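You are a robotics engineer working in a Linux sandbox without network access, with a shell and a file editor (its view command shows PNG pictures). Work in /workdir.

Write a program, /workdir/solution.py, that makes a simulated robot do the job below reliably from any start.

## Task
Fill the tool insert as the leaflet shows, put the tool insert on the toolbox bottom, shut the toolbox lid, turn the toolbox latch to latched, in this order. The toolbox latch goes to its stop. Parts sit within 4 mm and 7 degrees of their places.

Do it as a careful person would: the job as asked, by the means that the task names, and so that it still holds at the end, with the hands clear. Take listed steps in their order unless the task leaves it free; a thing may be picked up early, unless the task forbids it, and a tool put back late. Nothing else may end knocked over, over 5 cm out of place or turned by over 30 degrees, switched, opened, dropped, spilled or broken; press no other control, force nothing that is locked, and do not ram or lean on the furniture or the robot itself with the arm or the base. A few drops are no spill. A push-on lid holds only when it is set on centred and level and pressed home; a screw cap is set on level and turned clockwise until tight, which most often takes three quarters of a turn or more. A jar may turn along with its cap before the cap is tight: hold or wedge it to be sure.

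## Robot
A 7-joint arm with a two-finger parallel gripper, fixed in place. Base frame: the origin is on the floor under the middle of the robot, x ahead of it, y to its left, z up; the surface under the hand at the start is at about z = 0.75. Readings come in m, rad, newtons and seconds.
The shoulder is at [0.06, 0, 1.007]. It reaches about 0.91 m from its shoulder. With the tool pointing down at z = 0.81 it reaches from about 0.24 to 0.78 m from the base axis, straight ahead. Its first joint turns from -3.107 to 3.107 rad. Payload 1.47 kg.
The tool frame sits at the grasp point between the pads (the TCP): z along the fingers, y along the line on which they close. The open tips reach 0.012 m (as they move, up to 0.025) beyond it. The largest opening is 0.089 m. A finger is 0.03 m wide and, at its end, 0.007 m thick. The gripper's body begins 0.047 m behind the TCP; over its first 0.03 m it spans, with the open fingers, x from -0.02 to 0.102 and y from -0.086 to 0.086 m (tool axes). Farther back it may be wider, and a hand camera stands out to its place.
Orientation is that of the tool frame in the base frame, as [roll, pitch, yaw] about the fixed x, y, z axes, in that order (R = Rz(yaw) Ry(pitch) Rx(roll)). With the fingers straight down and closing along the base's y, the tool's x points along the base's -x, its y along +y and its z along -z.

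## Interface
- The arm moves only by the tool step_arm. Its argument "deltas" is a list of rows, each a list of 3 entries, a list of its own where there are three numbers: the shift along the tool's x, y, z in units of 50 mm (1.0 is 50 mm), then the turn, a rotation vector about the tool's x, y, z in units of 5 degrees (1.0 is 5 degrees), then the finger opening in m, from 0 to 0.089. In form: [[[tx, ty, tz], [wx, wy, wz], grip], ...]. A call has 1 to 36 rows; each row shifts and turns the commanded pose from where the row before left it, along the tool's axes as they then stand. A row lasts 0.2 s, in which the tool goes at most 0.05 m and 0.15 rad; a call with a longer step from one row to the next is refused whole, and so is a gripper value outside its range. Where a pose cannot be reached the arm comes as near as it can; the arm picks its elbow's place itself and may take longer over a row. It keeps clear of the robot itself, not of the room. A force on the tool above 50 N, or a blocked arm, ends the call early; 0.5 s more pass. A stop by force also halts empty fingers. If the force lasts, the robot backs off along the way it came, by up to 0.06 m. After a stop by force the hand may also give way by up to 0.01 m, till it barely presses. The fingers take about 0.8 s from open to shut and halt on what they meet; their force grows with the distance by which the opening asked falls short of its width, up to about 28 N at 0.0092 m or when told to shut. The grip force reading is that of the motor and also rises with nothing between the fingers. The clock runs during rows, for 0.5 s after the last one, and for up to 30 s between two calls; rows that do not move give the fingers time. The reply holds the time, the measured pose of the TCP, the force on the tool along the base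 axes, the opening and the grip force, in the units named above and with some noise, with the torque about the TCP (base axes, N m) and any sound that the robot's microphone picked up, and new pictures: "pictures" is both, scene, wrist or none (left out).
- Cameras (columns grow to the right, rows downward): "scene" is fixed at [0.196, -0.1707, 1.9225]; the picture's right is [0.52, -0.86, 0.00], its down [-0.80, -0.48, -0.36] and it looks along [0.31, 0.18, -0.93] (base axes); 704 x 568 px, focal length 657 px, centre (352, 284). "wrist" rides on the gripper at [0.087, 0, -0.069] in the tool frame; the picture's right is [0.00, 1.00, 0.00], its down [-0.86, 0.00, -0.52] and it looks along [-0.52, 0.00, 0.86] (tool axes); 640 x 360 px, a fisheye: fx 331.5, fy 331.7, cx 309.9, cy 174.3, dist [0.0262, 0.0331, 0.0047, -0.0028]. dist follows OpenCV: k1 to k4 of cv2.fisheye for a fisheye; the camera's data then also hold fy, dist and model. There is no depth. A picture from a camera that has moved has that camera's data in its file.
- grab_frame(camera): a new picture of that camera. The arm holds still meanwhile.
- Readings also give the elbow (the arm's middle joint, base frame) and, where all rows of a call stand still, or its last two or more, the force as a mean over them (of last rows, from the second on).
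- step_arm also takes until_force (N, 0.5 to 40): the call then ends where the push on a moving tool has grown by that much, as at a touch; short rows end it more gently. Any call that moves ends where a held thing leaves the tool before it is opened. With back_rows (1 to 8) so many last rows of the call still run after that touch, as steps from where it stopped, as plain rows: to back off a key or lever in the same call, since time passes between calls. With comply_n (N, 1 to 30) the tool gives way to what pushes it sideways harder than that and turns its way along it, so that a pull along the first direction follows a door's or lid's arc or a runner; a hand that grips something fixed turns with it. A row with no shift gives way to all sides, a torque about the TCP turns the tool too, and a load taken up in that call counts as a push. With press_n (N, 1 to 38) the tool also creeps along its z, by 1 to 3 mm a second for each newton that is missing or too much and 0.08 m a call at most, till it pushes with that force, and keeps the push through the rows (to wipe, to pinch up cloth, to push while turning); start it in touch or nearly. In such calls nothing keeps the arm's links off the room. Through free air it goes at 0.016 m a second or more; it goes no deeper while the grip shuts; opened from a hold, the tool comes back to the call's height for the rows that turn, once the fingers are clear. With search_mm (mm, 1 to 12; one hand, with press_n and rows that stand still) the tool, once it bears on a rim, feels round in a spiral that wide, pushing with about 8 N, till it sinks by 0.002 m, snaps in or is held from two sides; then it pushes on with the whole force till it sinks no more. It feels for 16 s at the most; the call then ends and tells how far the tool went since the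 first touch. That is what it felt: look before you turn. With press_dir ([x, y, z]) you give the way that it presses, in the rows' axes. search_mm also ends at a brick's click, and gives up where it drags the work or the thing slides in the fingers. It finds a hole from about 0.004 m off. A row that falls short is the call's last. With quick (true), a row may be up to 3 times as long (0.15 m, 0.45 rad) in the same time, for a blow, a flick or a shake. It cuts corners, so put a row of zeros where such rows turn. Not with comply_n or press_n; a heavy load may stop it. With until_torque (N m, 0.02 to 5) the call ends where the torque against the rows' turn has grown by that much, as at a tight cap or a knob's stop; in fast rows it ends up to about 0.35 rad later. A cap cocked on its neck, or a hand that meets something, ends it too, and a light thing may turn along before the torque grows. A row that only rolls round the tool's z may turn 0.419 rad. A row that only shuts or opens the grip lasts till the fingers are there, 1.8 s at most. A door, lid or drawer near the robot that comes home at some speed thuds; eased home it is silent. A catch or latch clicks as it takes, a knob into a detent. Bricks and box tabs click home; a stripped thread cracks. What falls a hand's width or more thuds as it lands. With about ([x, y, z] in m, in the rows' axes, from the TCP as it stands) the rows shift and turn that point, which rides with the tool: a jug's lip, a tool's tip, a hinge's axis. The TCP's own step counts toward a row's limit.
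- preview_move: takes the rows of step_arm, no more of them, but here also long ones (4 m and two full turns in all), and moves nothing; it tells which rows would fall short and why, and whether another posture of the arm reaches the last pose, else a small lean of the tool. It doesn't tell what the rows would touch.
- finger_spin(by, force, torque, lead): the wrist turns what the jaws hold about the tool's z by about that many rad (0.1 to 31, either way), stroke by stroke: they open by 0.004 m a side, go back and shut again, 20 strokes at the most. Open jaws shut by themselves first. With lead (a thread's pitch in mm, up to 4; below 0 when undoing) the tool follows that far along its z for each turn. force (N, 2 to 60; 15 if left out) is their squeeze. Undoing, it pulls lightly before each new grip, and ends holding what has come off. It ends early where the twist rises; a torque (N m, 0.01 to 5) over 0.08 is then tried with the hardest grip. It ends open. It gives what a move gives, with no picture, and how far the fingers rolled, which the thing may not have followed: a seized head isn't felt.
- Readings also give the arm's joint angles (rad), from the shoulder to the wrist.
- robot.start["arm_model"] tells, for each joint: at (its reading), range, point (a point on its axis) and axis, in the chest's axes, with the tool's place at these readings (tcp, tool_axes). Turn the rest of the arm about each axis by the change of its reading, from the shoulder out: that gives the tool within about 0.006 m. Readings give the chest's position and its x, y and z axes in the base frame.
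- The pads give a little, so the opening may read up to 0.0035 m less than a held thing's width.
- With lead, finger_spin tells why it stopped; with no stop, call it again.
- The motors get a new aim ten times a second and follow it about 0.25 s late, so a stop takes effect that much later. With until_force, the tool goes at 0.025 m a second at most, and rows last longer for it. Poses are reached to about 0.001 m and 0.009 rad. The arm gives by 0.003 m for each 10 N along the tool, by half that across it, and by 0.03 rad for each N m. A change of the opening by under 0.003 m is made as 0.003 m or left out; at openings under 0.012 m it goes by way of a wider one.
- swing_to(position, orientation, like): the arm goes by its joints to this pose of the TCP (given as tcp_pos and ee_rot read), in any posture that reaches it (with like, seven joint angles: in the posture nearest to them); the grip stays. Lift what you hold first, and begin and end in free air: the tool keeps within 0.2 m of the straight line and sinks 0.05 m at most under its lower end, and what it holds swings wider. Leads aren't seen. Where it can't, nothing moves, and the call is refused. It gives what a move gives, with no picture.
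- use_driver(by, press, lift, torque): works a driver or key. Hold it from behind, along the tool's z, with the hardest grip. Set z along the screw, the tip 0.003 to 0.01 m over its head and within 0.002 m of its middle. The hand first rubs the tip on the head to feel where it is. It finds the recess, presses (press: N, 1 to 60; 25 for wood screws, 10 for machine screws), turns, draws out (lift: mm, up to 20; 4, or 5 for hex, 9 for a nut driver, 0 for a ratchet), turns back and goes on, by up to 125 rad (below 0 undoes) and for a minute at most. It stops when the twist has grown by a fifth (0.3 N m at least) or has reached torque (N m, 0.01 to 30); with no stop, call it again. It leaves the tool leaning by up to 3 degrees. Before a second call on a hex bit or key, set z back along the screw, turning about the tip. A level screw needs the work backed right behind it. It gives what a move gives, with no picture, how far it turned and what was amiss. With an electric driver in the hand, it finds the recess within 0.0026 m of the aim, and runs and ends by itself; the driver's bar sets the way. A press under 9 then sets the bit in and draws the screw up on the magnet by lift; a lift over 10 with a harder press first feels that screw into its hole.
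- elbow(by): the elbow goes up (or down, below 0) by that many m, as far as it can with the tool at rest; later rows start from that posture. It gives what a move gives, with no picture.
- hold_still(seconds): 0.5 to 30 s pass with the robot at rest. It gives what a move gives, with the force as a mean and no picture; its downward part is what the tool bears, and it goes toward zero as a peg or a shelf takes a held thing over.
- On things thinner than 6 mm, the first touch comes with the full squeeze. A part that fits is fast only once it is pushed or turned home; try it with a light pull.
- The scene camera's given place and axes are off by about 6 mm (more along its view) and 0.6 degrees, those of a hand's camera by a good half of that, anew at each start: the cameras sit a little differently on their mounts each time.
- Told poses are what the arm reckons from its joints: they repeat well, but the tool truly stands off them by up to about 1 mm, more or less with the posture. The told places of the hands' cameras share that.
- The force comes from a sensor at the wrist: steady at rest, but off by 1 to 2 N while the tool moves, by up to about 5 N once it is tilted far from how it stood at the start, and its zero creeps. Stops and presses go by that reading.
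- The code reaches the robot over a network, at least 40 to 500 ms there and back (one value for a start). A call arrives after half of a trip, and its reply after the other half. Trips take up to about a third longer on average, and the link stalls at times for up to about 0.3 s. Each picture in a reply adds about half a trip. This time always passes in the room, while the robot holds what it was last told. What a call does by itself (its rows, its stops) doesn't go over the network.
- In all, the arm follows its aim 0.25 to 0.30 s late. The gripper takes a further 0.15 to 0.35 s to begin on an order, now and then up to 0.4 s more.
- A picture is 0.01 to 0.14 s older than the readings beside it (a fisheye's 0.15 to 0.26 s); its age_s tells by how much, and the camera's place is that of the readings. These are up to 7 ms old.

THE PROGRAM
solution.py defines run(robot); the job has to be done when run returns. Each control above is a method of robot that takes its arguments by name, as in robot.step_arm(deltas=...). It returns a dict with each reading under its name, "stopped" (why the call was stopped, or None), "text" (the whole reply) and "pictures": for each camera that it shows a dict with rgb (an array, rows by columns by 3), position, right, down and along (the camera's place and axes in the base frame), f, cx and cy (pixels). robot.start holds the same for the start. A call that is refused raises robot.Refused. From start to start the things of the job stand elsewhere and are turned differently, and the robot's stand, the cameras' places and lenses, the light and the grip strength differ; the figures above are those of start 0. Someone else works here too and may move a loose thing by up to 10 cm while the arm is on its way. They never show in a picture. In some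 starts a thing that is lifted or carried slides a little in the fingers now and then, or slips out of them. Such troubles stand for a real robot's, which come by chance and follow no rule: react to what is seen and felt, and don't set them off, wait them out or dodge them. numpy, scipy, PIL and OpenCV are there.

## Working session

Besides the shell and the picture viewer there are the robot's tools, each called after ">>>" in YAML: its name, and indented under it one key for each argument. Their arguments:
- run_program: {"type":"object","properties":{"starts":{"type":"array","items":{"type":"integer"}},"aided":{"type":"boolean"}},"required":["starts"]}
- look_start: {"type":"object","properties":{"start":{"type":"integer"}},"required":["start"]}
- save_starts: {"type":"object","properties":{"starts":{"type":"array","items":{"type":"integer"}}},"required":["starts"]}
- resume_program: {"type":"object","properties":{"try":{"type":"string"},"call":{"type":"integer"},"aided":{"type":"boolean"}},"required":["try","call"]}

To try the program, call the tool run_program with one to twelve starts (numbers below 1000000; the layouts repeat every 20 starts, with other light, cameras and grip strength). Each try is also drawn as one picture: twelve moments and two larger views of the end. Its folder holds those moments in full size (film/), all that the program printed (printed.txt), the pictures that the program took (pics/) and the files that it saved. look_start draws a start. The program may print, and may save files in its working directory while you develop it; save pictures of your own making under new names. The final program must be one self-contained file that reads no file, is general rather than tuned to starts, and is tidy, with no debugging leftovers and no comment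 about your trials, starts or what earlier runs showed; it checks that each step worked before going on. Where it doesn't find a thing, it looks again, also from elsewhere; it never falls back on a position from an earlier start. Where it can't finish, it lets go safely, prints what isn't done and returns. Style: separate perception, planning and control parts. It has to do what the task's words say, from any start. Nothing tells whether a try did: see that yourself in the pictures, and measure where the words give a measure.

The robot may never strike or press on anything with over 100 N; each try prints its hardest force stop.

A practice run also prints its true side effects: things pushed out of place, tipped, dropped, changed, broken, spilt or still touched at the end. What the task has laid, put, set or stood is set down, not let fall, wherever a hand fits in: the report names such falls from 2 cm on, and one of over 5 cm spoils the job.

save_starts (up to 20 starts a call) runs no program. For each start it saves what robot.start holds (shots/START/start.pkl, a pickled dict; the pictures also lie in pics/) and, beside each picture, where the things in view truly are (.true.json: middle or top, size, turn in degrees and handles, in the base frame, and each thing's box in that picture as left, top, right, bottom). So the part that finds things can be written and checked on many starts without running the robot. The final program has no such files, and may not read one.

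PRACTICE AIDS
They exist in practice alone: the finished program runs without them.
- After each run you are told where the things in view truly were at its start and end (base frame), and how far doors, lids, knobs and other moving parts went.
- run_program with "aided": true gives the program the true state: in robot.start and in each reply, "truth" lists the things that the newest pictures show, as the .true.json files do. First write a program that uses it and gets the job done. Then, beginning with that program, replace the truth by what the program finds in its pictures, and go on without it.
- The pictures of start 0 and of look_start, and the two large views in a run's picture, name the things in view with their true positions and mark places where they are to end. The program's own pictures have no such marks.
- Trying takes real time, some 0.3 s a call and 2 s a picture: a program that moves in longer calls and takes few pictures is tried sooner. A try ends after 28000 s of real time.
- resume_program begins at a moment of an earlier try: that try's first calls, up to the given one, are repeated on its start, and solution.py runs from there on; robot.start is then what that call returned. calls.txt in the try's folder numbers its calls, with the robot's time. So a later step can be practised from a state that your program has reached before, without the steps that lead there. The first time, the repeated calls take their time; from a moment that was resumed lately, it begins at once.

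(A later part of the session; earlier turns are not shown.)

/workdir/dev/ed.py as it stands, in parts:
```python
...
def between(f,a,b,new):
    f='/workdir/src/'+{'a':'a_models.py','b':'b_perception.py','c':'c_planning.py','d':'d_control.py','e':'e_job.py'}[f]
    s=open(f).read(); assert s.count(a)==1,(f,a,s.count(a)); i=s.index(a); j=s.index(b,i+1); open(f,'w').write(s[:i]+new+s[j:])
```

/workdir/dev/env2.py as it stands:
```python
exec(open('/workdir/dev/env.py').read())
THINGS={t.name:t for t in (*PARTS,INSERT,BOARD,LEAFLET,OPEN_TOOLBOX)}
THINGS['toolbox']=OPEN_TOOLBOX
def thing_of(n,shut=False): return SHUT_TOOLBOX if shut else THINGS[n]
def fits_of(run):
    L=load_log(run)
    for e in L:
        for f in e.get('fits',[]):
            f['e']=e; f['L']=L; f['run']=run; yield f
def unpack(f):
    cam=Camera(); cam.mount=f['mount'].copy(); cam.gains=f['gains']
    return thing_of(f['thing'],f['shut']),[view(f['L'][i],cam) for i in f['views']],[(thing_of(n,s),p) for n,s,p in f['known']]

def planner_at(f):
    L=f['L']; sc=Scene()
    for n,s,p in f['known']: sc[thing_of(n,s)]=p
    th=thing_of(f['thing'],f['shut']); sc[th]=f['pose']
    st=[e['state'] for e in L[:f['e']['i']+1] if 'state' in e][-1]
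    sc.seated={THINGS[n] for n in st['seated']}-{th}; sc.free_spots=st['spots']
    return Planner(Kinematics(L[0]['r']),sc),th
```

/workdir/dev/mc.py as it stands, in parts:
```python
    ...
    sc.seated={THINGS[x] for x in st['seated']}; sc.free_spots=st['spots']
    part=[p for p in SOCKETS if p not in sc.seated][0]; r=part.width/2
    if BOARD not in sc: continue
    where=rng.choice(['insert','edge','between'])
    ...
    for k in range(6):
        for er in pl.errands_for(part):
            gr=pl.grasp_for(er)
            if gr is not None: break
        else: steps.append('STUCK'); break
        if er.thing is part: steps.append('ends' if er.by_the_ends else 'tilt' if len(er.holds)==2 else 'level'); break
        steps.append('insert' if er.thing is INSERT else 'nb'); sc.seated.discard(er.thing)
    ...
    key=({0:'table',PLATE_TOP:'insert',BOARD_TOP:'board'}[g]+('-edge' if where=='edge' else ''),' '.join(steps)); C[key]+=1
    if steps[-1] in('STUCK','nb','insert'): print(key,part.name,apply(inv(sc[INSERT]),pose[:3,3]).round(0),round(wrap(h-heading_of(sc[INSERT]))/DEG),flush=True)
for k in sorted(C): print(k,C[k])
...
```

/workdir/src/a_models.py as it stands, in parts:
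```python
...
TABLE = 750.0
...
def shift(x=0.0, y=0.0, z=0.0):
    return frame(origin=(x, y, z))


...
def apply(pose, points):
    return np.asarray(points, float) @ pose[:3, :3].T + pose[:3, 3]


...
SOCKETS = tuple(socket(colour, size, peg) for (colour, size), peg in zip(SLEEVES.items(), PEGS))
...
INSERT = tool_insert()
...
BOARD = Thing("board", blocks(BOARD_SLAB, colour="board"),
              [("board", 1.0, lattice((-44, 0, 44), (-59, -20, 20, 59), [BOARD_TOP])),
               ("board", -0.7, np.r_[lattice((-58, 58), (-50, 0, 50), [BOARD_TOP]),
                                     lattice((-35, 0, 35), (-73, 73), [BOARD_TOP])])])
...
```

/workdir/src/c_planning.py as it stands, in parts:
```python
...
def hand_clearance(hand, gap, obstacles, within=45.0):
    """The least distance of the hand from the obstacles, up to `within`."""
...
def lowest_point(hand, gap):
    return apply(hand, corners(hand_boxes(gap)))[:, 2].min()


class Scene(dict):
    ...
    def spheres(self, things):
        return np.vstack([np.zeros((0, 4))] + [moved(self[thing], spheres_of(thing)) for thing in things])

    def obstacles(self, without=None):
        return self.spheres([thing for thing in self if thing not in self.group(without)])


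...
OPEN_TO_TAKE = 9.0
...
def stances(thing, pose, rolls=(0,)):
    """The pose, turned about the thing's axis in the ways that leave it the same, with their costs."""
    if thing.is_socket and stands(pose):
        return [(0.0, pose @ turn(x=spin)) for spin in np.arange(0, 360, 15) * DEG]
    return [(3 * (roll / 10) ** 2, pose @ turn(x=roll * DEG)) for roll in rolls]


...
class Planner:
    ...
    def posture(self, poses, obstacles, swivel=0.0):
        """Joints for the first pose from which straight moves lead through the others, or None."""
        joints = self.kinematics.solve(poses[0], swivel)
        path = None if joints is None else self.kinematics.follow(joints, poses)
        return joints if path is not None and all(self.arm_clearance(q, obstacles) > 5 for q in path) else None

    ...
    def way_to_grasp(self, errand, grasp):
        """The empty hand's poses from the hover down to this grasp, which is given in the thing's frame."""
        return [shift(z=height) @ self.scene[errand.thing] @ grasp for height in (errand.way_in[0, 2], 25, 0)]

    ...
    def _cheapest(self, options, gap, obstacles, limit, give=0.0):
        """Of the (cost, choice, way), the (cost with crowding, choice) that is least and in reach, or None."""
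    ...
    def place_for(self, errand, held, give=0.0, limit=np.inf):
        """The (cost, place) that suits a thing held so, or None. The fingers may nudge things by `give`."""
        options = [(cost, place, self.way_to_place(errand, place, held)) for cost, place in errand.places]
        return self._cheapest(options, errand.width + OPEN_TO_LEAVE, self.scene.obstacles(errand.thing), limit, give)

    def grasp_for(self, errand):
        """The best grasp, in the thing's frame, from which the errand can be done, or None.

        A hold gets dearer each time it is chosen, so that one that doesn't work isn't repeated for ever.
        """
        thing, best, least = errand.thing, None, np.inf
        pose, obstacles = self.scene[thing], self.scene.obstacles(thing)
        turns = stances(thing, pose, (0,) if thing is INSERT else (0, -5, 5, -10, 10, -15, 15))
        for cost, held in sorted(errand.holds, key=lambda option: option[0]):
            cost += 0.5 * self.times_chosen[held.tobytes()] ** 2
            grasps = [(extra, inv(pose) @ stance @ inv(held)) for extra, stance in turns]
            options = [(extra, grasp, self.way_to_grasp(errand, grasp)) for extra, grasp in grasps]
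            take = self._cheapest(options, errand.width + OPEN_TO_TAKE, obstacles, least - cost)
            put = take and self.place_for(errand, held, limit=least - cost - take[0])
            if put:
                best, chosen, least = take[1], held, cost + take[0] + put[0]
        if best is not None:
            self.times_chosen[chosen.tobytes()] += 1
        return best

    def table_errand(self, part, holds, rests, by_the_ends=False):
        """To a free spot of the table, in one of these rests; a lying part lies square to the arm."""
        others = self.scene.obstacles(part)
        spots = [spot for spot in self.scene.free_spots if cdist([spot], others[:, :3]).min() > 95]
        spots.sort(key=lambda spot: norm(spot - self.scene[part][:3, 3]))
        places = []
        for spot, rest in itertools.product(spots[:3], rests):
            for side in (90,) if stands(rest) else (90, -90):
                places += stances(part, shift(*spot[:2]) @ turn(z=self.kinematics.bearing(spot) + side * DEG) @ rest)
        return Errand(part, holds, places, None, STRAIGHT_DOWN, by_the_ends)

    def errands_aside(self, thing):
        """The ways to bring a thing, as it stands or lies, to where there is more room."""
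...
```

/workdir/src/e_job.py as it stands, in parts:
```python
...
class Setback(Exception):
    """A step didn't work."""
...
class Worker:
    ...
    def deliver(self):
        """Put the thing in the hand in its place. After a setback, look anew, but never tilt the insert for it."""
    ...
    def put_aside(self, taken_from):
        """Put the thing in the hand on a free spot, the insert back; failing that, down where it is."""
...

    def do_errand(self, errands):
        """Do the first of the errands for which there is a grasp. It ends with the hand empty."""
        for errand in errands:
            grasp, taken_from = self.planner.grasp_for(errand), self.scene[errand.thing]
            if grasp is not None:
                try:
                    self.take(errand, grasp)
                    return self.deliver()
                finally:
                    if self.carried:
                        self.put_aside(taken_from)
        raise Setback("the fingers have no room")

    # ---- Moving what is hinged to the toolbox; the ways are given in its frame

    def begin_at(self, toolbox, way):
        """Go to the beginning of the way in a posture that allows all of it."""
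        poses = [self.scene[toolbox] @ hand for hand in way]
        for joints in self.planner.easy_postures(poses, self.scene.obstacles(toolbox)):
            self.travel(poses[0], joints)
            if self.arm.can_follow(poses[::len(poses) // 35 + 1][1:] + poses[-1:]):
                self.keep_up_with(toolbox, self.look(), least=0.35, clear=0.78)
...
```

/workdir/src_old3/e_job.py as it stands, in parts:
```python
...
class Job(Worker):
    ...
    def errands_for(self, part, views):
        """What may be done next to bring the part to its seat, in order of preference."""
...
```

```bash
cd /workdir && cat src/a_models.py
```

```text
"""Fill a tool insert, put it into the toolbox, shut the lid and latch it.

Lengths are in millimetres and angles in radians; poses are 4 x 4 matrices.
The file has five parts: models, perception, planning, control and the job.
"""
import collections
import functools
import itertools
from dataclasses import dataclass

import cv2
import numpy as np
from numpy.linalg import inv, norm
from scipy.spatial import ConvexHull
from scipy.spatial.distance import cdist
from scipy.spatial.transform import Rotation

# ======================================================================================
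# Geometry and models of the things
# ======================================================================================

DEG = np.pi / 180
TABLE = 750.0
UP = np.array([0.0, 0.0, 1.0])


def frame(rotation=None, origin=(0, 0, 0)):
    pose = np.eye(4)
    if rotation is not None:
        pose[:3, :3] = rotation
    pose[:3, 3] = origin
    return pose


def shift(x=0.0, y=0.0, z=0.0):
    return frame(origin=(x, y, z))


def turn(x=0.0, y=0.0, z=0.0):
    """The rotation with this rotation vector."""
    return frame(cv2.Rodrigues(np.array([x, y, z], float))[0])


def turn_vector(pose):
    return cv2.Rodrigues(pose[:3, :3].copy())[0].ravel()


def wrap(angle):
    return (angle + np.pi) % (2 * np.pi) - np.pi


def apply(pose, points):
    return np.asarray(points, float) @ pose[:3, :3].T + pose[:3, 3]


def unit(vectors):
    vectors = np.asarray(vectors, float)
    return vectors / (norm(vectors, axis=-1, keepdims=True) + 1e-12)


def heading_of(pose):
    return np.arctan2(pose[1, 0], pose[0, 0])


def rise_of(pose):
    """Angle of the pose's x axis over the horizontal."""
    return np.arcsin(np.clip(pose[2, 0], -1, 1))


def stands(pose):
    return abs(rise_of(pose)) > np.pi / 4


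def level_frame(pose):
    return shift(*pose[:3, 3]) @ turn(z=heading_of(pose))


def apart(a, b):
    """The distance between two poses, and the angle between their x axes."""
    return norm(a[:3, 3] - b[:3, 3]), np.arccos(np.clip(a[:3, 0] @ b[:3, 0], -1, 1))


def axis_pose(origin, heading, rise=0.0):
    """Pose with its x axis along this heading and rise, and a level y axis."""
    return shift(*origin) @ turn(z=heading) @ turn(y=-rise)


def hand_pose(heading=0.0, pitch=0.0):
    """Fingers down with the camera toward the heading; pitch swings the fingers that way."""
    return turn(z=heading) @ turn(y=-pitch) @ np.diag([1.0, -1.0, -1.0, 1.0])


def box(x, y, z):
    """An axis-aligned box as its lower and upper corner."""
    return np.sort(np.array([x, y, z], float), axis=1).T


def corners(boxes):
    return np.array([c for b in boxes for c in itertools.product(*b.T)])


def circle(count):
    angles = np.arange(count) * 2 * np.pi / count
    return np.c_[np.cos(angles), np.sin(angles), 0 * angles]


def lattice(x, y, z):
    return np.array(list(itertools.product(x, y, z)), float)


def rounded_outline(x, y, z, radius):
    """Points round a level rectangle with rounded corners."""
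    ways = circle(16) @ turn(z=1e-3)[:3, :3]
    return np.c_[np.where(ways[:, 0] > 0, x[1] - radius, x[0] + radius),
                 np.where(ways[:, 1] > 0, y[1] - radius, y[0] + radius), np.full(16, z)] + radius * ways


# Colours as they look once the table is balanced to "wood". Bare metal has none of its own.
COLOURS = {name: np.array(rgb, float) for name, rgb in {
    "metal": (0, 0, 0), "wood": (.58, .51, .41), "board": (.66, .54, .37), "white": (.74, .73, .71),
    "black": (.10, .11, .12), "lid": (.38, .09, .07), "navy": (.12, .13, .29), "blue": (.11, .20, .46),
    "orange": (.64, .27, .15), "amber": (.56, .28, .14), "green": (.15, .36, .19), "yellow": (.56, .44, .12),
    "red": (.48, .16, .15), "pink": (.58, .32, .42), "purple": (.29, .17, .41),
}.items()}

# Colours between grey and wood: their ranges of warmth and of brightness, and how vivid they get.
PLAIN_COLOURS = {"wood": ((0.14, 0.5), (-2.4, 1), 0.05), "board": ((0.28, 0.5), (-2, 1), 0.06),
                 "white": ((-0.1, 0.125), (-1.45, 1), 0.06), "black": ((-0.3, 0.14), (-9, -1.25), 0.18)}


class Piece:
    """A convex piece of a thing. One without a colour shows no edges; a hollow one hides nothing."""

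    def __init__(self, vertices, colour=None, hollow=False):
        hull = ConvexHull(vertices)
        self.vertices, self.colour, self.hollow = hull.points[hull.vertices], colour, hollow
        self.planes = np.unique(hull.equations.round(3), axis=0)

    def crossing(self, points, rays):
        """How far along each ray the piece ends, or minus infinity where the ray's line misses it."""
        rates = rays @ self.planes[:, :3].T + 1e-9
        reach = -(points @ self.planes[:, :3].T + self.planes[:, 3]) / rates
        enters, leaves = np.where(rates < 0, reach, -np.inf).max(axis=1), np.where(rates > 0, reach, np.inf).min(axis=1)
        return np.where((leaves > enters) & (not self.hollow), leaves, -np.inf)


def blocks(*boxes, colour=None):
    return [Piece(corners([b]), colour) for b in boxes]


@dataclass(eq=False)
class Thing:
    name: str
    pieces: list
    probes: list = ()       # (colour, weight, points): where its colours are, or with a weight under 0 are not
    rests: list = (shift(z=TABLE),)     # the ways it can lie, at the base's origin
    marks: list = ()        # (colour, points, tangents, outward): further edges on it
    width: float = 0.0      # how wide it is where the fingers take it
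    is_socket: bool = False

    def __post_init__(self):
        self.vertices = np.vstack([piece.vertices for piece in self.pieces])


@dataclass(eq=False)
class Part(Thing):
    """A turned part. Its x axis runs from handle to tip, or from drive end to hex end."""
    profile: np.ndarray = None      # rows of (x, radius)
    seat: np.ndarray = None         # its place in the insert's frame
    grip_at: float = 0.0            # where on the axis the fingers take it

    def radius(self, x):
        return np.interp(x, *self.profile.T)


def turned_pieces(sections):
    ring = np.roll(circle(20), 1, axis=1)
    return [Piece(np.vstack([(x, 0, 0) + r * ring for x, r in ends]), colour)
            for colour, profile in sections for ends in zip(profile, profile[1:])]


def screwdriver(name, sections, seat, grip_at, width, height, rise):
    colour, handle = max(sections, key=lambda section: max(r for _, r in section[1]))
    profile = np.vstack([section[1] for section in sections])
    along = np.linspace(handle[0][0] + 8, handle[-1][0] - 8, 7)
    beside = np.r_[lattice(along[::2], np.array([-1, 1]) * (width / 2 + 6), [0]), [(profile[0, 0] - 8, 0, 0)]]
    probes = [(colour, 1.0, lattice(along, [0], [0])), (colour, -1.0, beside), ("wood", 0.2, beside),
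              ("wood", -0.3, lattice(np.linspace(15, 60, 4), [0], [0])),
              ("wood", 0.3, lattice(np.linspace(25, 60, 2), (-8, 8), [0]))]
    return Part(name, turned_pieces(sections), probes, [axis_pose((0, 0, TABLE + height), 0.0, rise)], profile=profile,
                seat=axis_pose((*seat[:2], 15.0), seat[2]), grip_at=grip_at, width=width)


def socket(colour, size, peg):
    r, sleeve = size / 2 + 2.5, colour.replace("white", "metal")
    sections = [(None, ((-12.5, r - 1), (-10.2, r - 0.4))), (sleeve, ((-10.2, r), (10, r))),
                (None, ((10, r - 0.3), (10.8, r + 0.2), (13, r - 0.45)))]
    ring, axis = np.roll(circle(36), 1, axis=1), np.array([1.0, 0, 0])
    marks = [(edge, x * axis + radius * ring, np.cross(axis, ring), outward) for edge, x, radius, outward in (
        (sleeve, -10.2, r, -axis), (sleeve, -12.5, 0.56 * SQUARE_DRIVE, ring), ("metal", -12.5, r - 1, ring),
        (sleeve, 10, r, axis), (sleeve, 13, 0.525 * size - 0.1, ring), ("metal", 13, r - 0.4, ring))]
    within, around = lattice((-9, -4, 1), (-r / 2, r / 2), (-r / 2, r / 2)), np.roll(circle(8), 1, axis=1) * (r + 12)
    probes = [(colour, 0.25, within), (colour, -0.3, around), ("wood", 0.1, around)]
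    rests = [axis_pose((0, 0, TABLE + 12.5), 0.0, np.pi / 2), shift(z=TABLE + r)]
    return Part(colour + " socket", turned_pieces(sections), probes, rests, marks,
                profile=np.array([(-12.5, r), (12.5, r)]),
                seat=axis_pose((*peg, 13.2), 0.0, np.pi / 2), width=2 * r, is_socket=True)


BOARD_TOP = 9.0
PLATE_TOP = 3.5
SOCKET_LENGTH = 25.0
SQUARE_DRIVE = 6.35

# The parts in the order of the leaflet. The insert's frame lies in the middle of its plate's
# top, with x toward the pegs.
SCREWDRIVERS = (
    screwdriver("big cross-head screwdriver",
                [("navy", ((-82, 2.5), (-79.9, 7.4), (-77.5, 10.2), (-71.3, 12.7), (-39.7, 13.2), (-19.7, 10.6),
                           (-10, 8.7), (-3, 9.1), (2.5, 10.7), (6.5, 9.8))),
                 ("metal", ((6.5, 2.4), (79.3, 2.2)))],
                (-30.9, -33.3, 0.0), -38.0, 28.0, 10.3, -3 * DEG),
    screwdriver("slim flat screwdriver",
                [("black", ((-68, 2.4), (-66.2, 4.7), (-63.2, 5.6), (-24.1, 5.5), (-17.7, 3.3), (-11.9, 5.4),
                            (-8.3, 4.5))),
                 ("black", ((-8.3, 1.4), (54.7, 1.4))), ("metal", ((54.7, 1.7), (67.4, 2.0)))],
                (-42.75, 19.0, 0.0), -36.0, 12.0, 5.4, 0.0),
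    screwdriver("slim cross-head screwdriver",
                [("orange", ((-67.8, 2.8), (-65.8, 4.9), (-62.9, 5.7), (-24.1, 5.6), (-17.5, 3.4), (-11.9, 5.6),
                             (-8.1, 4.6))),
                 ("metal", ((-8.1, 1.4), (68, 1.3)))],
                (-19.4, 40.5, np.pi), -36.0, 12.0, 5.3, -2.9 * DEG),
    screwdriver("mains tester",
                [("amber", ((-68.9, 2.8), (-66.8, 5.8), (-59.7, 6.1))),
                 ("blue", ((-59.7, 5.6), (-54.8, 7.1), (-20.1, 7.1), (-10.9, 4.5), (-2.4, 6.1), (4.3, 3.6),
                           (49.3, 3), (52.4, 1.5))),
                 ("metal", ((52.4, 1.5), (68.4, 1.3)))],
                (-19.75, -2.8, np.pi), -27.0, 15.0, 6.5, -2.1 * DEG),
)
SLEEVES = {"green": 10, "yellow": 8, "red": 7, "pink": 13, "purple": 12, "white": 11}
PEGS = tuple(itertools.product((69.3, 99.3), (-33, 0, 33)))
SOCKETS = tuple(socket(colour, size, peg) for (colour, size), peg in zip(SLEEVES.items(), PEGS))
PARTS = SCREWDRIVERS + SOCKETS
TESTER = SCREWDRIVERS[3]
PEG_HEIGHT = 11.0

PLATE = box((-114, 114), (-50.5, 50.5), (-PLATE_TOP, 0))
HANDLE = box((47.3, 59.3), (-16, 16), (42, 60.5))
WALLS = (HANDLE, box((50.5, 55.5), (-16, 16), (0, 42)), box((50.5, 55.5), (-50.5, 50.5), (0, 20)),
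         box((-116, -112.3), (-51.5, 51.5), (-4.5, 18)))
CRADLES = {
    "navy": (box((-93, -88), (-50, -16.3), (0, 19.5)), box((13.3, 18.6), (-39.1, -27.4), (0, 20.5))),
    "black": (box((-103, -98), (10, 28), (0, 19)), box((-7.6, -2.4), (14.3, 23.9), (0, 19.6)),
              box((26.6, 29.3), (14.9, 23.2), (0, 16.5))),
    "orange": (box((36.5, 41.7), (31.2, 49.4), (0, 18.6)), box((-58.8, -53.6), (35.4, 45.1), (0, 19.7)),
               box((-92.5, -89.5), (36.3, 44.2), (0, 17))),
    "blue": (box((25.5, 30.5), (-13.7, 7.9), (0, 19.5)), box((-62.7, -57.5), (-9.3, 3.5), (0, 20)),
             box((-93.7, -90.3), (-7, 1.4), (0, 16.8))),
}
INSERT_BOXES = WALLS + sum(CRADLES.values(), ())


def straight_mark(colour, start, end, outward):
    way = np.subtract(end, start)
    return colour, np.linspace(start, end, int(norm(way) / 6) + 2), unit(way), outward


def tool_insert():
    discs = {part.pieces[1].colour: part.seat[:3, 3] * (1, 1, 0) + 0.7 * UP for part in SOCKETS[:5]}
    ring = circle(30)
    marks = [(colour, centre + 12.5 * ring, np.cross(UP, ring), ring) for colour, centre in discs.items()]
    probes = [(colour, 1.0, centre + 8 * circle(4)) for colour, centre in discs.items()]
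    probes.append(("white", 0.5, lattice((-75, -35, 5), (-42, -18, 30), [0.7])))
    pieces = blocks(PLATE, colour="white") + blocks(*WALLS)
    for colour, boxes in CRADLES.items():
        pieces += blocks(*boxes, colour=colour)
    return Thing("tool insert", pieces, probes, [shift(z=TABLE + PLATE_TOP)], marks, width=12.0)


INSERT = tool_insert()

BOARD_SLAB = box((-50, 50), (-65, 65), (0, BOARD_TOP))
BOARD = Thing("board", blocks(BOARD_SLAB, colour="board"),
              [("board", 1.0, lattice((-44, 0, 44), (-59, -20, 20, 59), [BOARD_TOP])),
               ("board", -0.7, np.r_[lattice((-58, 58), (-50, 0, 50), [BOARD_TOP]),
                                     lattice((-35, 0, 35), (-73, 73), [BOARD_TOP])])])

LEAFLET_LEAN = turn(y=-60 * DEG)
LEAFLET_CARD = box((0, 297), (-210, 210), (-1, 1))
LEAFLET = Thing("leaflet", [Piece(apply(LEAFLET_LEAN, corners([LEAFLET_CARD])), "white")],
                [("white", 1.0, apply(LEAFLET_LEAN, lattice((8, 50), np.linspace(-200, 200, 9), [0]))),
                 ("wood", 2.0, np.r_[lattice([-12], np.linspace(-200, 200, 9), [0]), lattice([0], (-225, 225), [0])])])

# The toolbox's frame lies on the table under the middle of its free bottom, with x toward the hinge.
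BOX_FLOOR = 4.0
BOX_BODY = box((-61.8, 80), (-138.4, 138.4), (0, 95))
HINGE = (85.5, 0.0, 95.0)
LATCH_PIVOT = (-65.0, 0.0, 78.0)
LATCH_SWEEP = box((-95, -62), (-14, 14), (50, 105))
LID_OPEN = 120 * DEG
LID_BODY = box((-147.3, -5.5), (-137.3, 137.3), (0, 45))
LID_TAB = box((-154.8, -146), (-16.6, 16.6), (-4, 5))
SHUT_TAB = lattice((-67.5, -66), (-10, -5, 0, 5, 10), [100])
OPEN_TRAY = box((52, 120), (-130, 130), (100, 134))


def lid_pose(angle):
    """The lid's frame, on the hinge, in the toolbox's frame."""
    return shift(*HINGE) @ turn(y=angle)


def shell(*levels):
    """Points round a body with rounded corners, from its (front, back, half width, height) at several levels."""
    return np.vstack([rounded_outline((front, back), (-y, y), z, 11.5) for front, back, y, z in levels])


RIM = shell((-60.5, 80, 138.9, 88.7), (-60.5, 80, 138.9, 95))
TUB = shell((-52.2, 72, 124.9, 0), (-57.5, 77, 133.8, 88.7))
LID = shell((-146.5, 0, 138.9, 0.7), (-139.7, -8.8, 132.9, 29.5), (-127.1, -20.8, 125.7, 40.3))
ACROSS = np.linspace(-120, 120, 5)
ROUND_THE_BOX = ("wood", 1.0, np.r_[lattice([-85], ACROSS[[0, 1, 3, 4]], [50]), lattice((-40, 20), (-160, 160), [95])])


def open_toolbox():
    lid = lid_pose(LID_OPEN)
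    pieces = [Piece(RIM, "black", hollow=True), Piece(apply(lid, LID), "lid"),
              Piece(apply(lid, corners([LID_TAB])), "lid"),
              *blocks(box((-82, -57), (-20, 20), (44, 84)), box((52, 125), (-142, 142), (95, 134)),
                      box((-57, -52), (-130, 130), (0, 94)),
                      *(box((-55, 76), (side * 128, side * 134), (0, 94)) for side in (1, -1)))]
    probes = [("black", 1.0, lattice((-48, 0, 50), ACROSS, [95])),
              ("lid", 1.5, apply(lid, lattice([-125], ACROSS, [20]))), ROUND_THE_BOX]
    marks = [straight_mark("white", (-48.9, -110, BOX_FLOOR), (-48.9, 110, BOX_FLOOR), (-1, 0, 0))]
    marks += [straight_mark("white", (-40, y, BOX_FLOOR), (58, y, BOX_FLOOR), (0, np.sign(y), 0))
              for y in (-124.4, 124.4)]
    return Thing("open toolbox", pieces, probes, marks=marks)


def shut_toolbox():
    pieces = [Piece(RIM, "black"), Piece(TUB, "black"), Piece(apply(lid_pose(0.0), LID), "lid"),
              *blocks(box((-82, -57), (-20, 20), (44, 104)), box((-56, 76), (-130, 130), (0, 3)))]
    return Thing("shut toolbox", pieces, [("lid", 1.0, lattice((-40, 55), ACROSS, [133])), ROUND_THE_BOX])


OPEN_TOOLBOX, SHUT_TOOLBOX = open_toolbox(), shut_toolbox()

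CAMERA_AT = np.array([87.0, 0.0, -69.0])
CAMERA_LOOKS = unit([-0.52, 0.0, 0.86])


def finger_tip(gap):
    """How far the finger tips reach beyond the TCP at this opening."""
    return 25.0 - max(gap / 2 - 6.0, 0.0) ** 2 / 114.0


def finger_boxes(gap):
    tip, inner = finger_tip(gap), gap / 2
    steps = ((7.0, tip), (12.5, tip - 10), (32.0, tip - 37), (52.0, tip - 53))
    return [box((-15.5, 15.5), (side * inner, side * (inner + thick)), (-80, end))
            for thick, end in steps for side in (1, -1)]


def hand_boxes(gap):
    return finger_boxes(gap) + [box((-37, 37), (-51, 51), (-150, -47)),
                                box((30, 106), (-22, 22), (-150, -63)),
                                box((-56, -33), (-20, 20), (-150, -82))]
```

```bash
cd /workdir && python - <<'E'
s=open('dev/mc.py').read()
s=s.replace("    part=[p for p in SOCKETS if p not in sc.seated][0]; r=part.width/2\n","    un=[p for p in SOCKETS if p not in sc.seated]\n    if not un: continue\n    part=un[0]; r=part.width/2\n")
s=s.replace("    if steps[-1] in('STUCK','nb','insert'): print(","""    if steps[-1]=='STUCK':
        ers=list(pl.errands_aside(part)); K2=sc.obstacles(part)
        for er in ers:
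            best=[]
            for c,held in er.holds:
                for e2,stc in stances(part,sc[part],(0,-5,5,-10,10,-15,15)):
                    way=[shift(z=h)@stc@inv(held) for h in (70,25,0)]; gap=er.width+OPEN_TO_TAKE
                    rooms={th.name:round(hand_clearance(way[-1],gap,sc.spheres([th]),3.5),1) for th in sc if th is not part}
                    best.append((min(rooms.values()),round(lowest_point(way[-1],gap)-TABLE,1),pl.posture(way,K2) is not None if min(rooms.values())>0 else None,{k:v for k,v in rooms.items() if v<1}))
            best.sort(key=lambda b:-min(b[0],b[1]-0.7)); print('   ',er.by_the_ends,len(er.places),best[:2],round(norm(sc[part][:2,3]-(60,0))),apply(inv(sc[BOARD]),sc[part][:3,3]).round(1))
    if steps[-1] in('STUCK','nb','insert'): print(""")
open('dev/mc.py','w').write(s)
E
(for s in 3 4; do timeout 500 python dev/mc.py $s 60 > v/mc$s.txt 2>&1 & done; wait; cat v/mc3.txt v/mc4.txt)
```

```text
    False 6 [(np.float64(-1.6), np.float64(1.1), None, {'leaflet': np.float64(0.1), 'board': np.float64(-1.6)}), (np.float64(-1.6), np.float64(0.6), None, {'leaflet': np.float64(-0.2), 'board': np.float64(-1.6)})] 668 [-56.9  44.9   6. ]
    True 6 [(np.float64(0.4), np.float64(2.3), True, {'board': np.float64(0.4)}), (np.float64(0.1), np.float64(2.7), True, {'board': np.float64(0.1)})] 668 [-56.9  44.9   6. ]
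('table-edge', 'STUCK') red socket [ 326. -129.    2.] 92
    False 6 [(np.float64(-0.6), np.float64(0.1), None, {'board': np.float64(-0.6)}), (np.float64(-0.6), np.float64(0.1), None, {'board': np.float64(-0.6)})] 653 [-18.3 -71.9   6.5]
    True 6 [(np.float64(-0.2), np.float64(2.7), None, {'board': np.float64(-0.2)}), (np.float64(-0.2), np.float64(5.2), None, {'board': np.float64(-0.2)})] 653 [-18.3 -71.9   6.5]
('table-edge', 'STUCK') yellow socket [ 86. 116.   3.] 86
    False 6 [(np.float64(-0.2), np.float64(5.6), None, {'open toolbox': np.float64(-0.2), 'board': np.float64(-0.1)}), (np.float64(-0.2), np.float64(5.6), None, {'open toolbox': np.float64(0.8), 'board': np.float64(-0.2)})] 659 [-2.5 74.1  9. ]
    True 6 [(np.float64(0.3), np.float64(2.7), True, {'board': np.float64(0.3)}), (np.float64(0.3), np.float64(7.7), True, {'board': np.float64(0.3)})] 659 [-2.5 74.1  9. ]
('table-edge', 'STUCK') pink socket [-60. 130.   5.] -87
    False 6 [(np.float64(0.2), np.float64(4.1), False, {'board': np.float64(0.2)}), (np.float64(0.2), np.float64(4.1), False, {'board': np.float64(0.2)})] 722 [59.2 -7.6  9. ]
    True 6 [(np.float64(0.2), np.float64(3.7), False, {'board': np.float64(0.2)}), (np.float64(0.2), np.float64(2.6), False, {'board': np.float64(0.2)})] 722 [59.2 -7.6  9. ]
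('table-edge', 'STUCK') pink socket [ 21. 192.   5.] -174
    False 6 [(np.float64(-3.5), np.float64(7.1), None, {'tool insert': np.float64(-2.5), 'green socket': np.float64(-2.5), 'yellow socket': np.float64(-3.5), 'pink socket': np.float64(-3.1)}), (np.float64(-3.5), np.float64(7.1), None, {'tool insert': np.float64(-2.5), 'green socket': np.float64(-2.5), 'yellow socket': np.float64(-3.5), 'pink socket': np.float64(-3.1)})] 392 [-267.1  -31.6   12. ]
    True 6 [(np.float64(-6.0), np.float64(9.2), None, {'tool insert': np.float64(0.1), 'green socket': np.float64(-4.1), 'pink socket': np.float64(-6.0)}), (np.float64(-6.0), np.float64(9.2), None, {'tool insert': np.float64(0.1), 'green socket': np.float64(-4.1), 'pink socket': np.float64(-6.0)})] 392 [-267.1  -31.6   12. ]
('insert', 'STUCK') purple socket [83. -9.  8.] -87
    False 6 [(np.float64(-0.6), np.float64(0.1), None, {'board': np.float64(-0.6)}), (np.float64(-0.7), np.float64(0.1), None, {'board': np.float64(-0.7)})] 637 [-23.9  72.6   6.5]
    True 6 [(np.float64(0.5), np.float64(2.8), True, {'board': np.float64(0.5)}), (np.float64(0.5), np.float64(2.8), True, {'board': np.float64(0.5)})] 637 [-23.9  72.6   6.5]
('table-edge', 'STUCK') yellow socket [ 291. -156.    3.] 2
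    False 6 [(np.float64(-2.0), np.float64(1.8), None, {'leaflet': np.float64(-0.8), 'board': np.float64(-2.0)}), (np.float64(-2.0), np.float64(0.3), None, {'leaflet': np.float64(-1.9), 'board': np.float64(-2.0)})] 719 [-60.4 -27.6   8.5]
    True 6 [(np.float64(-0.3), np.float64(5.3), None, {'leaflet': np.float64(0.2), 'board': np.float64(-0.3)}), (np.float64(-0.3), np.float64(6.2), None, {'board': np.float64(-0.3)})] 719 [-60.4 -27.6   8.5]
('table-edge', 'STUCK') purple socket [168. 195.   5.] 126
    False 6 [(np.float64(-1.1), np.float64(1.0), None, {'leaflet': np.float64(-1.1), 'board': np.float64(-0.9), 'yellow socket': np.float64(0.9)}), (np.float64(-1.1), np.float64(1.0), None, {'leaflet': np.float64(-1.1), 'board': np.float64(-0.9), 'yellow socket': np.float64(0.9)})] 717 [ 57.5 -21.4   7.5]
    True 6 [(np.float64(0.2), np.float64(1.7), False, {'board': np.float64(0.2)}), (np.float64(0.1), np.float64(2.7), False, {'board': np.float64(0.1)})] 717 [ 57.5 -21.4   7.5]
('table-edge', 'STUCK') green socket [-242.   -7.    4.] -90
('board', 'level') 5
('board', 'tilt') 3
('insert', 'STUCK') 1
('insert', 'level') 3
('insert', 'nb tilt') 1
('insert', 'tilt') 1
('table', 'level') 3
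('table', 'nb insert ends') 1
('table-edge', 'STUCK') 7
('table-edge', 'ends') 23
('table-edge', 'level') 11
('table-edge', 'nb ends') 1
43.06248593330383
    False 6 [(np.float64(-1.1), np.float64(1.1), None, {'board': np.float64(-1.1)}), (np.float64(-1.1), np.float64(0.6), None, {'board': np.float64(-1.1)})] 688 [-23.2  72.4   6. ]
    True 6 [(np.float64(0.4), np.float64(2.3), True, {'board': np.float64(0.4)}), (np.float64(0.4), np.float64(2.3), True, {'board': np.float64(0.4)})] 688 [-23.2  72.4   6. ]
('table-edge', 'STUCK') red socket [193.  92.   2.] 41
    False 6 [(np.float64(-3.0), np.float64(3.4), None, {'open toolbox': np.float64(-1.5), 'red socket': np.float64(-3.0)}), (np.float64(-3.0), np.float64(3.4), None, {'open toolbox': np.float64(-1.5), 'red socket': np.float64(-3.0)})] 435 [ 195.4 -123.1   11.5]
    True 6 [(np.float64(-1.9), np.float64(4.9), None, {'open toolbox': np.float64(0.0), 'tool insert': np.float64(-1.9)}), (np.float64(-1.9), np.float64(8.8), None, {'open toolbox': np.float64(0.0), 'tool insert': np.float64(-1.9)})] 435 [ 195.4 -123.1   11.5]
('insert', 'STUCK') white socket [84. 50.  8.] 173
    False 6 [(np.float64(0.1), np.float64(0.9), True, {'board': np.float64(0.1)}), (np.float64(0.0), np.float64(0.9), None, {'board': np.float64(0.0)})] 655 [-43.1  73.8   7.5]
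    True 6 [(np.float64(-2.8), np.float64(6.2), None, {'leaflet': np.float64(-2.8), 'board': np.float64(-2.8)}), (np.float64(-2.8), np.float64(6.2), None, {'leaflet': np.float64(-2.8), 'board': np.float64(-1.6)})] 655 [-43.1  73.8   7.5]
('table-edge', 'STUCK') green socket [130. 250.   4.] 94
    False 6 [(np.float64(-1.1), np.float64(0.7), None, {'board': np.float64(-1.1)}), (np.float64(-1.1), np.float64(-0.3), None, {'board': np.float64(-1.1)})] 649 [-37.4  73.    6. ]
    True 6 [(np.float64(-0.7), np.float64(4.4), None, {'leaflet': np.float64(-0.7)}), (np.float64(-0.7), np.float64(4.4), None, {'leaflet': np.float64(-0.7)})] 649 [-37.4  73.    6. ]
('table-edge', 'STUCK') red socket [129. 244.   3.] 88
    False 6 [(np.float64(-2.1), np.float64(2.5), None, {'board': np.float64(-2.1), 'red socket': np.float64(-0.4)}), (np.float64(-2.1), np.float64(1.0), None, {'leaflet': np.float64(0.4), 'board': np.float64(-2.1), 'red socket': np.float64(-0.4)})] 668 [-59.   39.6   7.5]
    True 6 [(np.float64(0.7), np.float64(4.9), True, {'leaflet': np.float64(0.7)}), (np.float64(-0.0), np.float64(5.3), None, {'leaflet': np.float64(-0.0)})] 668 [-59.   39.6   7.5]
('table-edge', 'STUCK') green socket [ 95. 266.   4.] 180
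    False 6 [(np.float64(-0.8), np.float64(0.1), None, {'board': np.float64(-0.8)}), (np.float64(-0.8), np.float64(0.1), None, {'board': np.float64(-0.8)})] 553 [ 57.6 -16.    6.5]
    True 6 [(np.float64(-0.1), np.float64(0.5), None, {'board': np.float64(-0.1)}), (np.float64(-0.1), np.float64(0.5), None, {'board': np.float64(-0.1)})] 553 [ 57.6 -16.    6.5]
('table-edge', 'STUCK') yellow socket [214. -63.   3.] -100
    False 6 [(np.float64(-1.3), np.float64(0.6), None, {'leaflet': np.float64(0.5), 'board': np.float64(-1.3)}), (np.float64(-1.3), np.float64(0.6), None, {'leaflet': np.float64(0.5), 'board': np.float64(-1.3)})] 721 [ 56.7 -28.    6.5]
    True 6 [(np.float64(0.0), np.float64(2.7), None, {'board': np.float64(0.0)}), (np.float64(0.0), np.float64(5.2), None, {'board': np.float64(0.0)})] 721 [ 56.7 -28.    6.5]
('table-edge', 'STUCK') yellow socket [ 41. 190.   3.] 177
('board', 'level') 9
('board', 'tilt') 2
('insert', 'STUCK') 1
('insert', 'level') 3
('insert', 'tilt') 1
('table', 'level') 4
('table', 'tilt') 1
('table-edge', 'STUCK') 6
('table-edge', 'ends') 22
('table-edge', 'insert ends') 1
('table-edge', 'insert level') 1
('table-edge', 'insert nb ends') 1
('table-edge', 'level') 8
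37.56580328941345
```

```bash
cd /workdir && python - <<'E'
exec(open('/workdir/dev/ed.py').read())
between('c',"    def grasp_for(self, errand):","    def table_errand(",'''    def grasp_for(self, errand, give=0.0):
        """The best grasp, in the thing's frame, from which the errand can be done, or None.

        A hold gets dearer each time it is chosen, so that one that doesn't work isn't repeated for ever.
        """
        thing, best, least = errand.thing, None, np.inf
        pose, obstacles = self.scene[thing], self.scene.obstacles(thing)
        turns = stances(thing, pose, (0,) if thing is INSERT else (0, -5, 5, -10, 10, -15, 15))
        for cost, held in sorted(errand.holds, key=lambda option: option[0]):
            cost += 0.5 * self.times_chosen[held.tobytes()] ** 2
            grasps = [(extra, inv(pose) @ stance @ inv(held)) for extra, stance in turns]
            options = [(extra, grasp, self.way_to_grasp(errand, grasp)) for extra, grasp in grasps]
            take = self._cheapest(options, errand.width + OPEN_TO_TAKE, obstacles, least - cost, give)
            put = take and self.place_for(errand, held, limit=least - cost - take[0])
            if put:
                best, chosen, least = take[1], held, cost + take[0] + put[0]
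        if best is not None:
            self.times_chosen[chosen.tobytes()] += 1
        return best

    def first_doable(self, errands):
        """The first of the errands that has a grasp, and that grasp; failing that, one with a hair less room."""
        for give, batch in zip((0.0, 1.2), itertools.tee(errands)):
            for errand in batch:
                grasp = self.grasp_for(errand, give)
                if grasp is not None:
                    return errand, grasp
        return None, None

''')
between('e',"    def do_errand(self, errands):","    # ---- Moving what is hinged",'''    def do_errand(self, errands):
        """Do the first of the errands for which there is a grasp. It ends with the hand empty."""
        errand, grasp = self.planner.first_doable(errands)
        if errand is None:
            raise Setback("the fingers have no room")
        taken_from = self.scene[errand.thing]
        try:
            self.take(errand, grasp)
            self.deliver()
        finally:
            if self.carried:
                self.put_aside(taken_from)

''')
s=open('dev/mc.py').read()
s=s.replace("""        for er in pl.errands_for(part):
            gr=pl.grasp_for(er)
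            if gr is not None: break
        else: steps.append('STUCK'); break
""","""        er,gr=pl.first_doable(pl.errands_for(part))
        if er is None: steps.append('STUCK'); break
""")
open('dev/mc.py','w').write(s)
E
cat dev/ed.py dev/build.sh dev/final.sh; head -5 dev/env2.py dev/env.py; grep -n "def do_errand" -A16 src/e_job.py; grep -n "do_errand\|grasp_for" dev/hooks.py dev/resume.py
```

```text
def sub(f,a,b):
    f='/workdir/src/'+{'a':'a_models.py','b':'b_perception.py','c':'c_planning.py','d':'d_control.py','e':'e_job.py'}[f]
    s=open(f).read(); assert s.count(a)==1,(f,a,s.count(a)); open(f,'w').write(s.replace(a,b))
def between(f,a,b,new):
    f='/workdir/src/'+{'a':'a_models.py','b':'b_perception.py','c':'c_planning.py','d':'d_control.py','e':'e_job.py'}[f]
    s=open(f).read(); assert s.count(a)==1,(f,a,s.count(a)); i=s.index(a); j=s.index(b,i+1); open(f,'w').write(s[:i]+new+s[j:])
#!/bin/bash
# build.sh [extra.py] : dev build with recorder
cd /workdir; cat src/a_models.py src/b_perception.py src/c_planning.py src/d_control.py src/e_job.py dev/hooks.py "$@" dev/rec.py > solution.py; python -c "import solution"
#!/bin/bash
cd /workdir; cat src/a_models.py src/b_perception.py src/c_planning.py src/d_control.py src/e_job.py > solution.py; python -c "import solution"; awk 'length>120{print FNR": "length}' solution.py; md5sum solution.py
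==> dev/env2.py <==
exec(open('/workdir/dev/env.py').read())
THINGS={t.name:t for t in (*PARTS,INSERT,BOARD,LEAFLET,OPEN_TOOLBOX)}
THINGS['toolbox']=OPEN_TOOLBOX
def thing_of(n,shut=False): return SHUT_TOOLBOX if shut else THINGS[n]
def fits_of(run):

==> dev/env.py <==
import sys,time
sys.path.insert(0,'/workdir/dev')
from data import *
exec(''.join(open('/workdir/src/'+f).read() for f in ('a_models.py','b_perception.py','c_planning.py')))
exec(open('/workdir/dev/truthlib.py').read())
278:    def do_errand(self, errands):
279-        """Do the first of the errands for which there is a grasp. It ends with the hand empty."""
280-        errand, grasp = self.planner.first_doable(errands)
281-        if errand is None:
282-            raise Setback("the fingers have no room")
283-        taken_from = self.scene[errand.thing]
284-        try:
285-            self.take(errand, grasp)
286-            self.deliver()
287-        finally:
288-            if self.carried:
289-                self.put_aside(taken_from)
290-
291-    # ---- Moving what is hinged to the toolbox; the ways are given in its frame
292-
293-    def begin_at(self, toolbox, way):
294-        """Go to the beginning of the way in a posture that allows all of it."""
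```

```bash
cd /workdir && (for s in 3 4; do timeout 500 python dev/mc.py $s 60 > v/mc$s.txt 2>&1 & done; wait; cat v/mc3.txt v/mc4.txt | cut -c1-260); cat dev/hooks.py dev/resume.py; grep -n "==" runs/024_start119/p.txt | tail -20
```

```text
    False 6 [(np.float64(-3.5), np.float64(7.1), None, {'tool insert': np.float64(-2.5), 'green socket': np.float64(-2.5), 'yellow socket': np.float64(-3.5), 'pink socket': np.float64(-3.1)}), (np.float64(-3.5), np.float64(7.1), None, {'tool insert': np.float6
    True 6 [(np.float64(-6.0), np.float64(9.2), None, {'tool insert': np.float64(0.1), 'green socket': np.float64(-4.1), 'pink socket': np.float64(-6.0)}), (np.float64(-6.0), np.float64(9.2), None, {'tool insert': np.float64(0.1), 'green socket': np.float64(-4
('insert', 'STUCK') purple socket [83. -9.  8.] -87
    False 6 [(np.float64(-2.0), np.float64(1.8), None, {'leaflet': np.float64(-0.8), 'board': np.float64(-2.0)}), (np.float64(-2.0), np.float64(0.3), None, {'leaflet': np.float64(-1.9), 'board': np.float64(-2.0)})] 719 [-60.4 -27.6   8.5]
    True 6 [(np.float64(-0.3), np.float64(5.3), None, {'leaflet': np.float64(0.2), 'board': np.float64(-0.3)}), (np.float64(-0.3), np.float64(6.2), None, {'board': np.float64(-0.3)})] 719 [-60.4 -27.6   8.5]
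('table-edge', 'STUCK') purple socket [168. 195.   5.] 126
    False 6 [(np.float64(-1.1), np.float64(1.0), None, {'leaflet': np.float64(-1.1), 'board': np.float64(-0.9), 'yellow socket': np.float64(0.9)}), (np.float64(-1.1), np.float64(1.0), None, {'leaflet': np.float64(-1.1), 'board': np.float64(-0.9), 'yellow socke
    True 6 [(np.float64(0.2), np.float64(1.7), False, {'board': np.float64(0.2)}), (np.float64(0.1), np.float64(2.7), False, {'board': np.float64(0.1)})] 717 [ 57.5 -21.4   7.5]
('table-edge', 'STUCK') green socket [-242.   -7.    4.] -90
('board', 'level') 5
('board', 'tilt') 3
('insert', 'STUCK') 1
('insert', 'level') 3
('insert', 'nb tilt') 1
('insert', 'tilt') 1
('table', 'level') 3
('table', 'nb insert ends') 1
('table-edge', 'STUCK') 2
('table-edge', 'ends') 25
('table-edge', 'level') 14
('table-edge', 'nb ends') 1
40.69774770736694
    False 6 [(np.float64(-3.0), np.float64(3.4), None, {'open toolbox': np.float64(-1.5), 'red socket': np.float64(-3.0)}), (np.float64(-3.0), np.float64(3.4), None, {'open toolbox': np.float64(-1.5), 'red socket': np.float64(-3.0)})] 435 [ 195.4 -123.1   11.5
    True 6 [(np.float64(-1.9), np.float64(4.9), None, {'open toolbox': np.float64(0.0), 'tool insert': np.float64(-1.9)}), (np.float64(-1.9), np.float64(8.8), None, {'open toolbox': np.float64(0.0), 'tool insert': np.float64(-1.9)})] 435 [ 195.4 -123.1   11.5]
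('insert', 'STUCK') white socket [84. 50.  8.] 173
('board', 'level') 9
('board', 'tilt') 2
('insert', 'STUCK') 1
('insert', 'level') 3
('insert', 'tilt') 1
('table', 'level') 4
('table', 'tilt') 1
('table-edge', 'ends') 26
('table-edge', 'insert ends') 1
('table-edge', 'insert level') 1
('table-edge', 'insert nb ends') 1
('table-edge', 'level') 10
33.64547061920166

# ---- dev hooks
np.set_printoptions(precision=1,suppress=True,linewidth=200)
JOB=[None]; QUIET=[0]
def _d(a,b,axes=None):
    axes=level_frame(a) if axes is None else axes
    return np.r_[(b[:3,3]-a[:3,3])@axes[:3,:3], turn_vector(b@inv(a))@axes[:3,:3]/DEG]
def _pk(known): return [(t.name,t is SHUT_TOOLBOX,p) for t,p in known]
_track=track
def track(thing,guess,views,leeway,reach=8.0,known=(),axes=None,least=0.5):
    import sys
    if QUIET[0]: return _track(thing,guess,views,leeway,reach,known,axes,least)
    who=sys._getframe(1).f_code.co_name
    keep=[]; global fit_outline; _f=fit_outline
    def spy(*a,**k):
        keep.append(_f(*a,**k)); return keep[-1]
    fit_outline=spy
    try: f=_track(thing,guess,views,leeway,reach,known,axes,least)
    finally: fit_outline=_f
    g=keep[0] if keep else None
    if views: LOG[-1].setdefault('fits',[]).append(dict(who=who,thing=thing.name,shut=thing is SHUT_TOOLBOX,guess=guess,pose=g and g.pose,support=g and g.support,strain=g and g.strain,colour=g and g.colour,ok=f is not None,leeway=leeway,axes=axes,views=[v.index for v in views],mount=views[0].camera.mount.copy(),gains=views[0].camera.gains,known=_pk(known)))
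    dbg('  fit',who[:7],thing.name[:10],'ok' if f else 'FAIL',*(() if g is None else (np.round(100*np.array(g.support)).astype(int),'c%.2f'%g.colour,'s%.1f'%g.strain,_d(guess,g.pose,axes))))
    return f
_detect=detect
def detect(thing,views,area,known):
    t=time.time(); QUIET[0]+=1
    try: f=_detect(thing,views,area,known)
    finally: QUIET[0]-=1
    LOG[-1].setdefault('detects',[]).append(dict(thing=thing.name,shut=thing is SHUT_TOOLBOX,pose=f and f.pose,area=area,views=[v.index for v in views],mount=views[0].camera.mount.copy(),gains=views[0].camera.gains,known=_pk(known)))
    dbg('  detect',thing.name[:10],*(['NONE'] if f is None else (np.round(100*np.array(f.support)).astype(int),'c%.2f'%f.colour,'s%.1f'%f.strain,f.pose[:3,3],'%d/%d'%(heading_of(f.pose)/DEG,rise_of(f.pose)/DEG))),'%.1fs'%(time.time()-t)); return f
_hex=hex_evidence
def hex_evidence(socket,pose,view):
    e=_hex(socket,pose,view); dbg('  hex',socket.name[:6],'%d/%d'%(heading_of(pose)/DEG,rise_of(pose)/DEG),'%.2f'%e); return e
_View=View
class View(_View):
    def __init__(s,picture,*a):
        _View.__init__(s,picture,*a); s.index=picture.get('index')
def _wrap(cls,name):
    f=getattr(cls,name)
    def g(self,*a,**k):
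        JOB[0]=self; tag(name+' '+' '.join(getattr(x,'name','') or getattr(getattr(x,'thing',None),'name','') for x in a))
        if name in('seat','fill_insert','stow_insert','shut_lid','turn_latch'):
            LOG[-1]['state']=dict(step=name,mount=self.camera.mount.copy(),gains=self.camera.gains,known=_pk(self.scene.known()),seated=[t.name for t in self.scene.seated],spots=self.scene.free_spots,opening=self.arm.opening)
        dbg('==',TAG[0],'@%d'%(len(LOG)-1), self.carried.name if self.carried else '')
        try: return f(self,*a,**k)
        except Setback as e:
            if not hasattr(e,'said'): e.said=1; dbg('!! SETBACK',e,'@%d'%(len(LOG)-1))
            raise
    setattr(cls,name,g)
for _n in ('find','take','put','back_off','put_aside','lead'): _wrap(Worker,_n)
for _n in ('survey','learn_camera_mount','take_stock','seat','fill_insert','stow_insert','shut_lid','turn_latch'): _wrap(Job,_n)
_tab=tab_is_covered
def tab_is_covered(pose,views):
    dbg('  tab',[colour_share(view,"lid",apply(pose,SHUT_TAB),()).mean().round(2) for view in views]); return _tab(pose,views)

# ---- dev resume
def run(robot):
    import glob, pickle
    s=robot.start; hit=None
    for f in sorted(glob.glob('/workdir/runs/0*/log.pkl'))[::-1]:
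        L=pickle.load(open(f,'rb'))
        if L[0]['r']['t']>1: continue
        near=[e for e in L if 'state' in e and 't' in e['r'] and norm(np.array(e['r']['tcp_pos'])-s['tcp_pos'])<0.002 and norm(np.array(e['r']['joint angles'])-s['joint angles'])<0.03]
        if near: hit=min(near,key=lambda e:abs(e['r']['t']-s['t'])); break
    st=hit['state']; dbg('resume',f,st['step'],hit['r']['t'],s['t'])
    robot.start.update({k:L[0]['r'][k] for k in ('arm_model','chest axes','chest position')})
    job=Job(robot); T={t.name:t for t in (*PARTS,INSERT,BOARD,LEAFLET,OPEN_TOOLBOX)}; T['toolbox']=OPEN_TOOLBOX
    job.camera.mount,job.camera.gains=st['mount'],st['gains']
    for n,shut,p in st['known']: job.scene[SHUT_TOOLBOX if shut else T[n]]=p
    job.scene.seated={T[n] for n in st['seated']}; job.scene.free_spots=st['spots']; job.arm.opening=st['opening']
    order=['take_stock','fill_insert','stow_insert','shut_lid','turn_latch']
    for n in order[:order.index(st['step'].replace('seat','fill_insert'))]: setattr(job,n,lambda:True)
    job.run()
507:== find red socket @286 
519:== back_off  @293 
522:== seat red socket @295 
523:== find red socket @295 
535:== back_off  @302 
538:== seat red socket @304 
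539:== find red socket @304 
550:== back_off  @310 
553:== seat red socket @312 
554:== find red socket @312 
565:== back_off  @318 
568:== seat red socket @320 
569:== find red socket @320 
582:== back_off  @328 
585:== seat red socket @330 
586:== find red socket @330 
599:== back_off  @338 
602:== seat red socket @340 
603:== find red socket @340 
616:== back_off  @348 
```

```bash
cd /workdir && grep -n "==\|SETBACK" runs/024_start119/p.txt | sed -n 25,75p; dev/build.sh dev/resume.py
```

```text
219:== take mains tester  @122 
233:== put  @131 mains tester
253:== seat green socket @142 
254:== find green socket @142 
267:== take green socket  @146 
280:== put  @155 green socket
300:== seat yellow socket @166 
301:== find yellow socket @166 
317:== take yellow socket  @172 
330:== put  @181 yellow socket
348:== seat red socket @190 
349:== find red socket @190 
363:== take slim cross-head screwdriver  @198 
378:== put  @208 slim cross-head screwdriver
393:== seat red socket @218 
394:== find red socket @218 
407:== take pink socket  @225 
421:== put  @235 pink socket
436:== seat red socket @245 
437:== find red socket @245 
450:== take white socket  @253 
463:== put  @262 white socket
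476:== seat red socket @270 
477:== find red socket @270 
487:!! SETBACK the fingers have no room @276
488:== back_off  @276 
491:== seat red socket @278 
492:== find red socket @278 
502:!! SETBACK the fingers have no room @284
503:== back_off  @284 
506:== seat red socket @286 
507:== find red socket @286 
518:!! SETBACK the fingers have no room @293
519:== back_off  @293 
522:== seat red socket @295 
523:== find red socket @295 
534:!! SETBACK the fingers have no room @302
535:== back_off  @302 
538:== seat red socket @304 
539:== find red socket @304 
549:!! SETBACK the fingers have no room @310
550:== back_off  @310 
553:== seat red socket @312 
554:== find red socket @312 
564:!! SETBACK the fingers have no room @318
565:== back_off  @318 
568:== seat red socket @320 
569:== find red socket @320 
581:!! SETBACK the fingers have no room @328
582:== back_off  @328 
585:== seat red socket @330 
```

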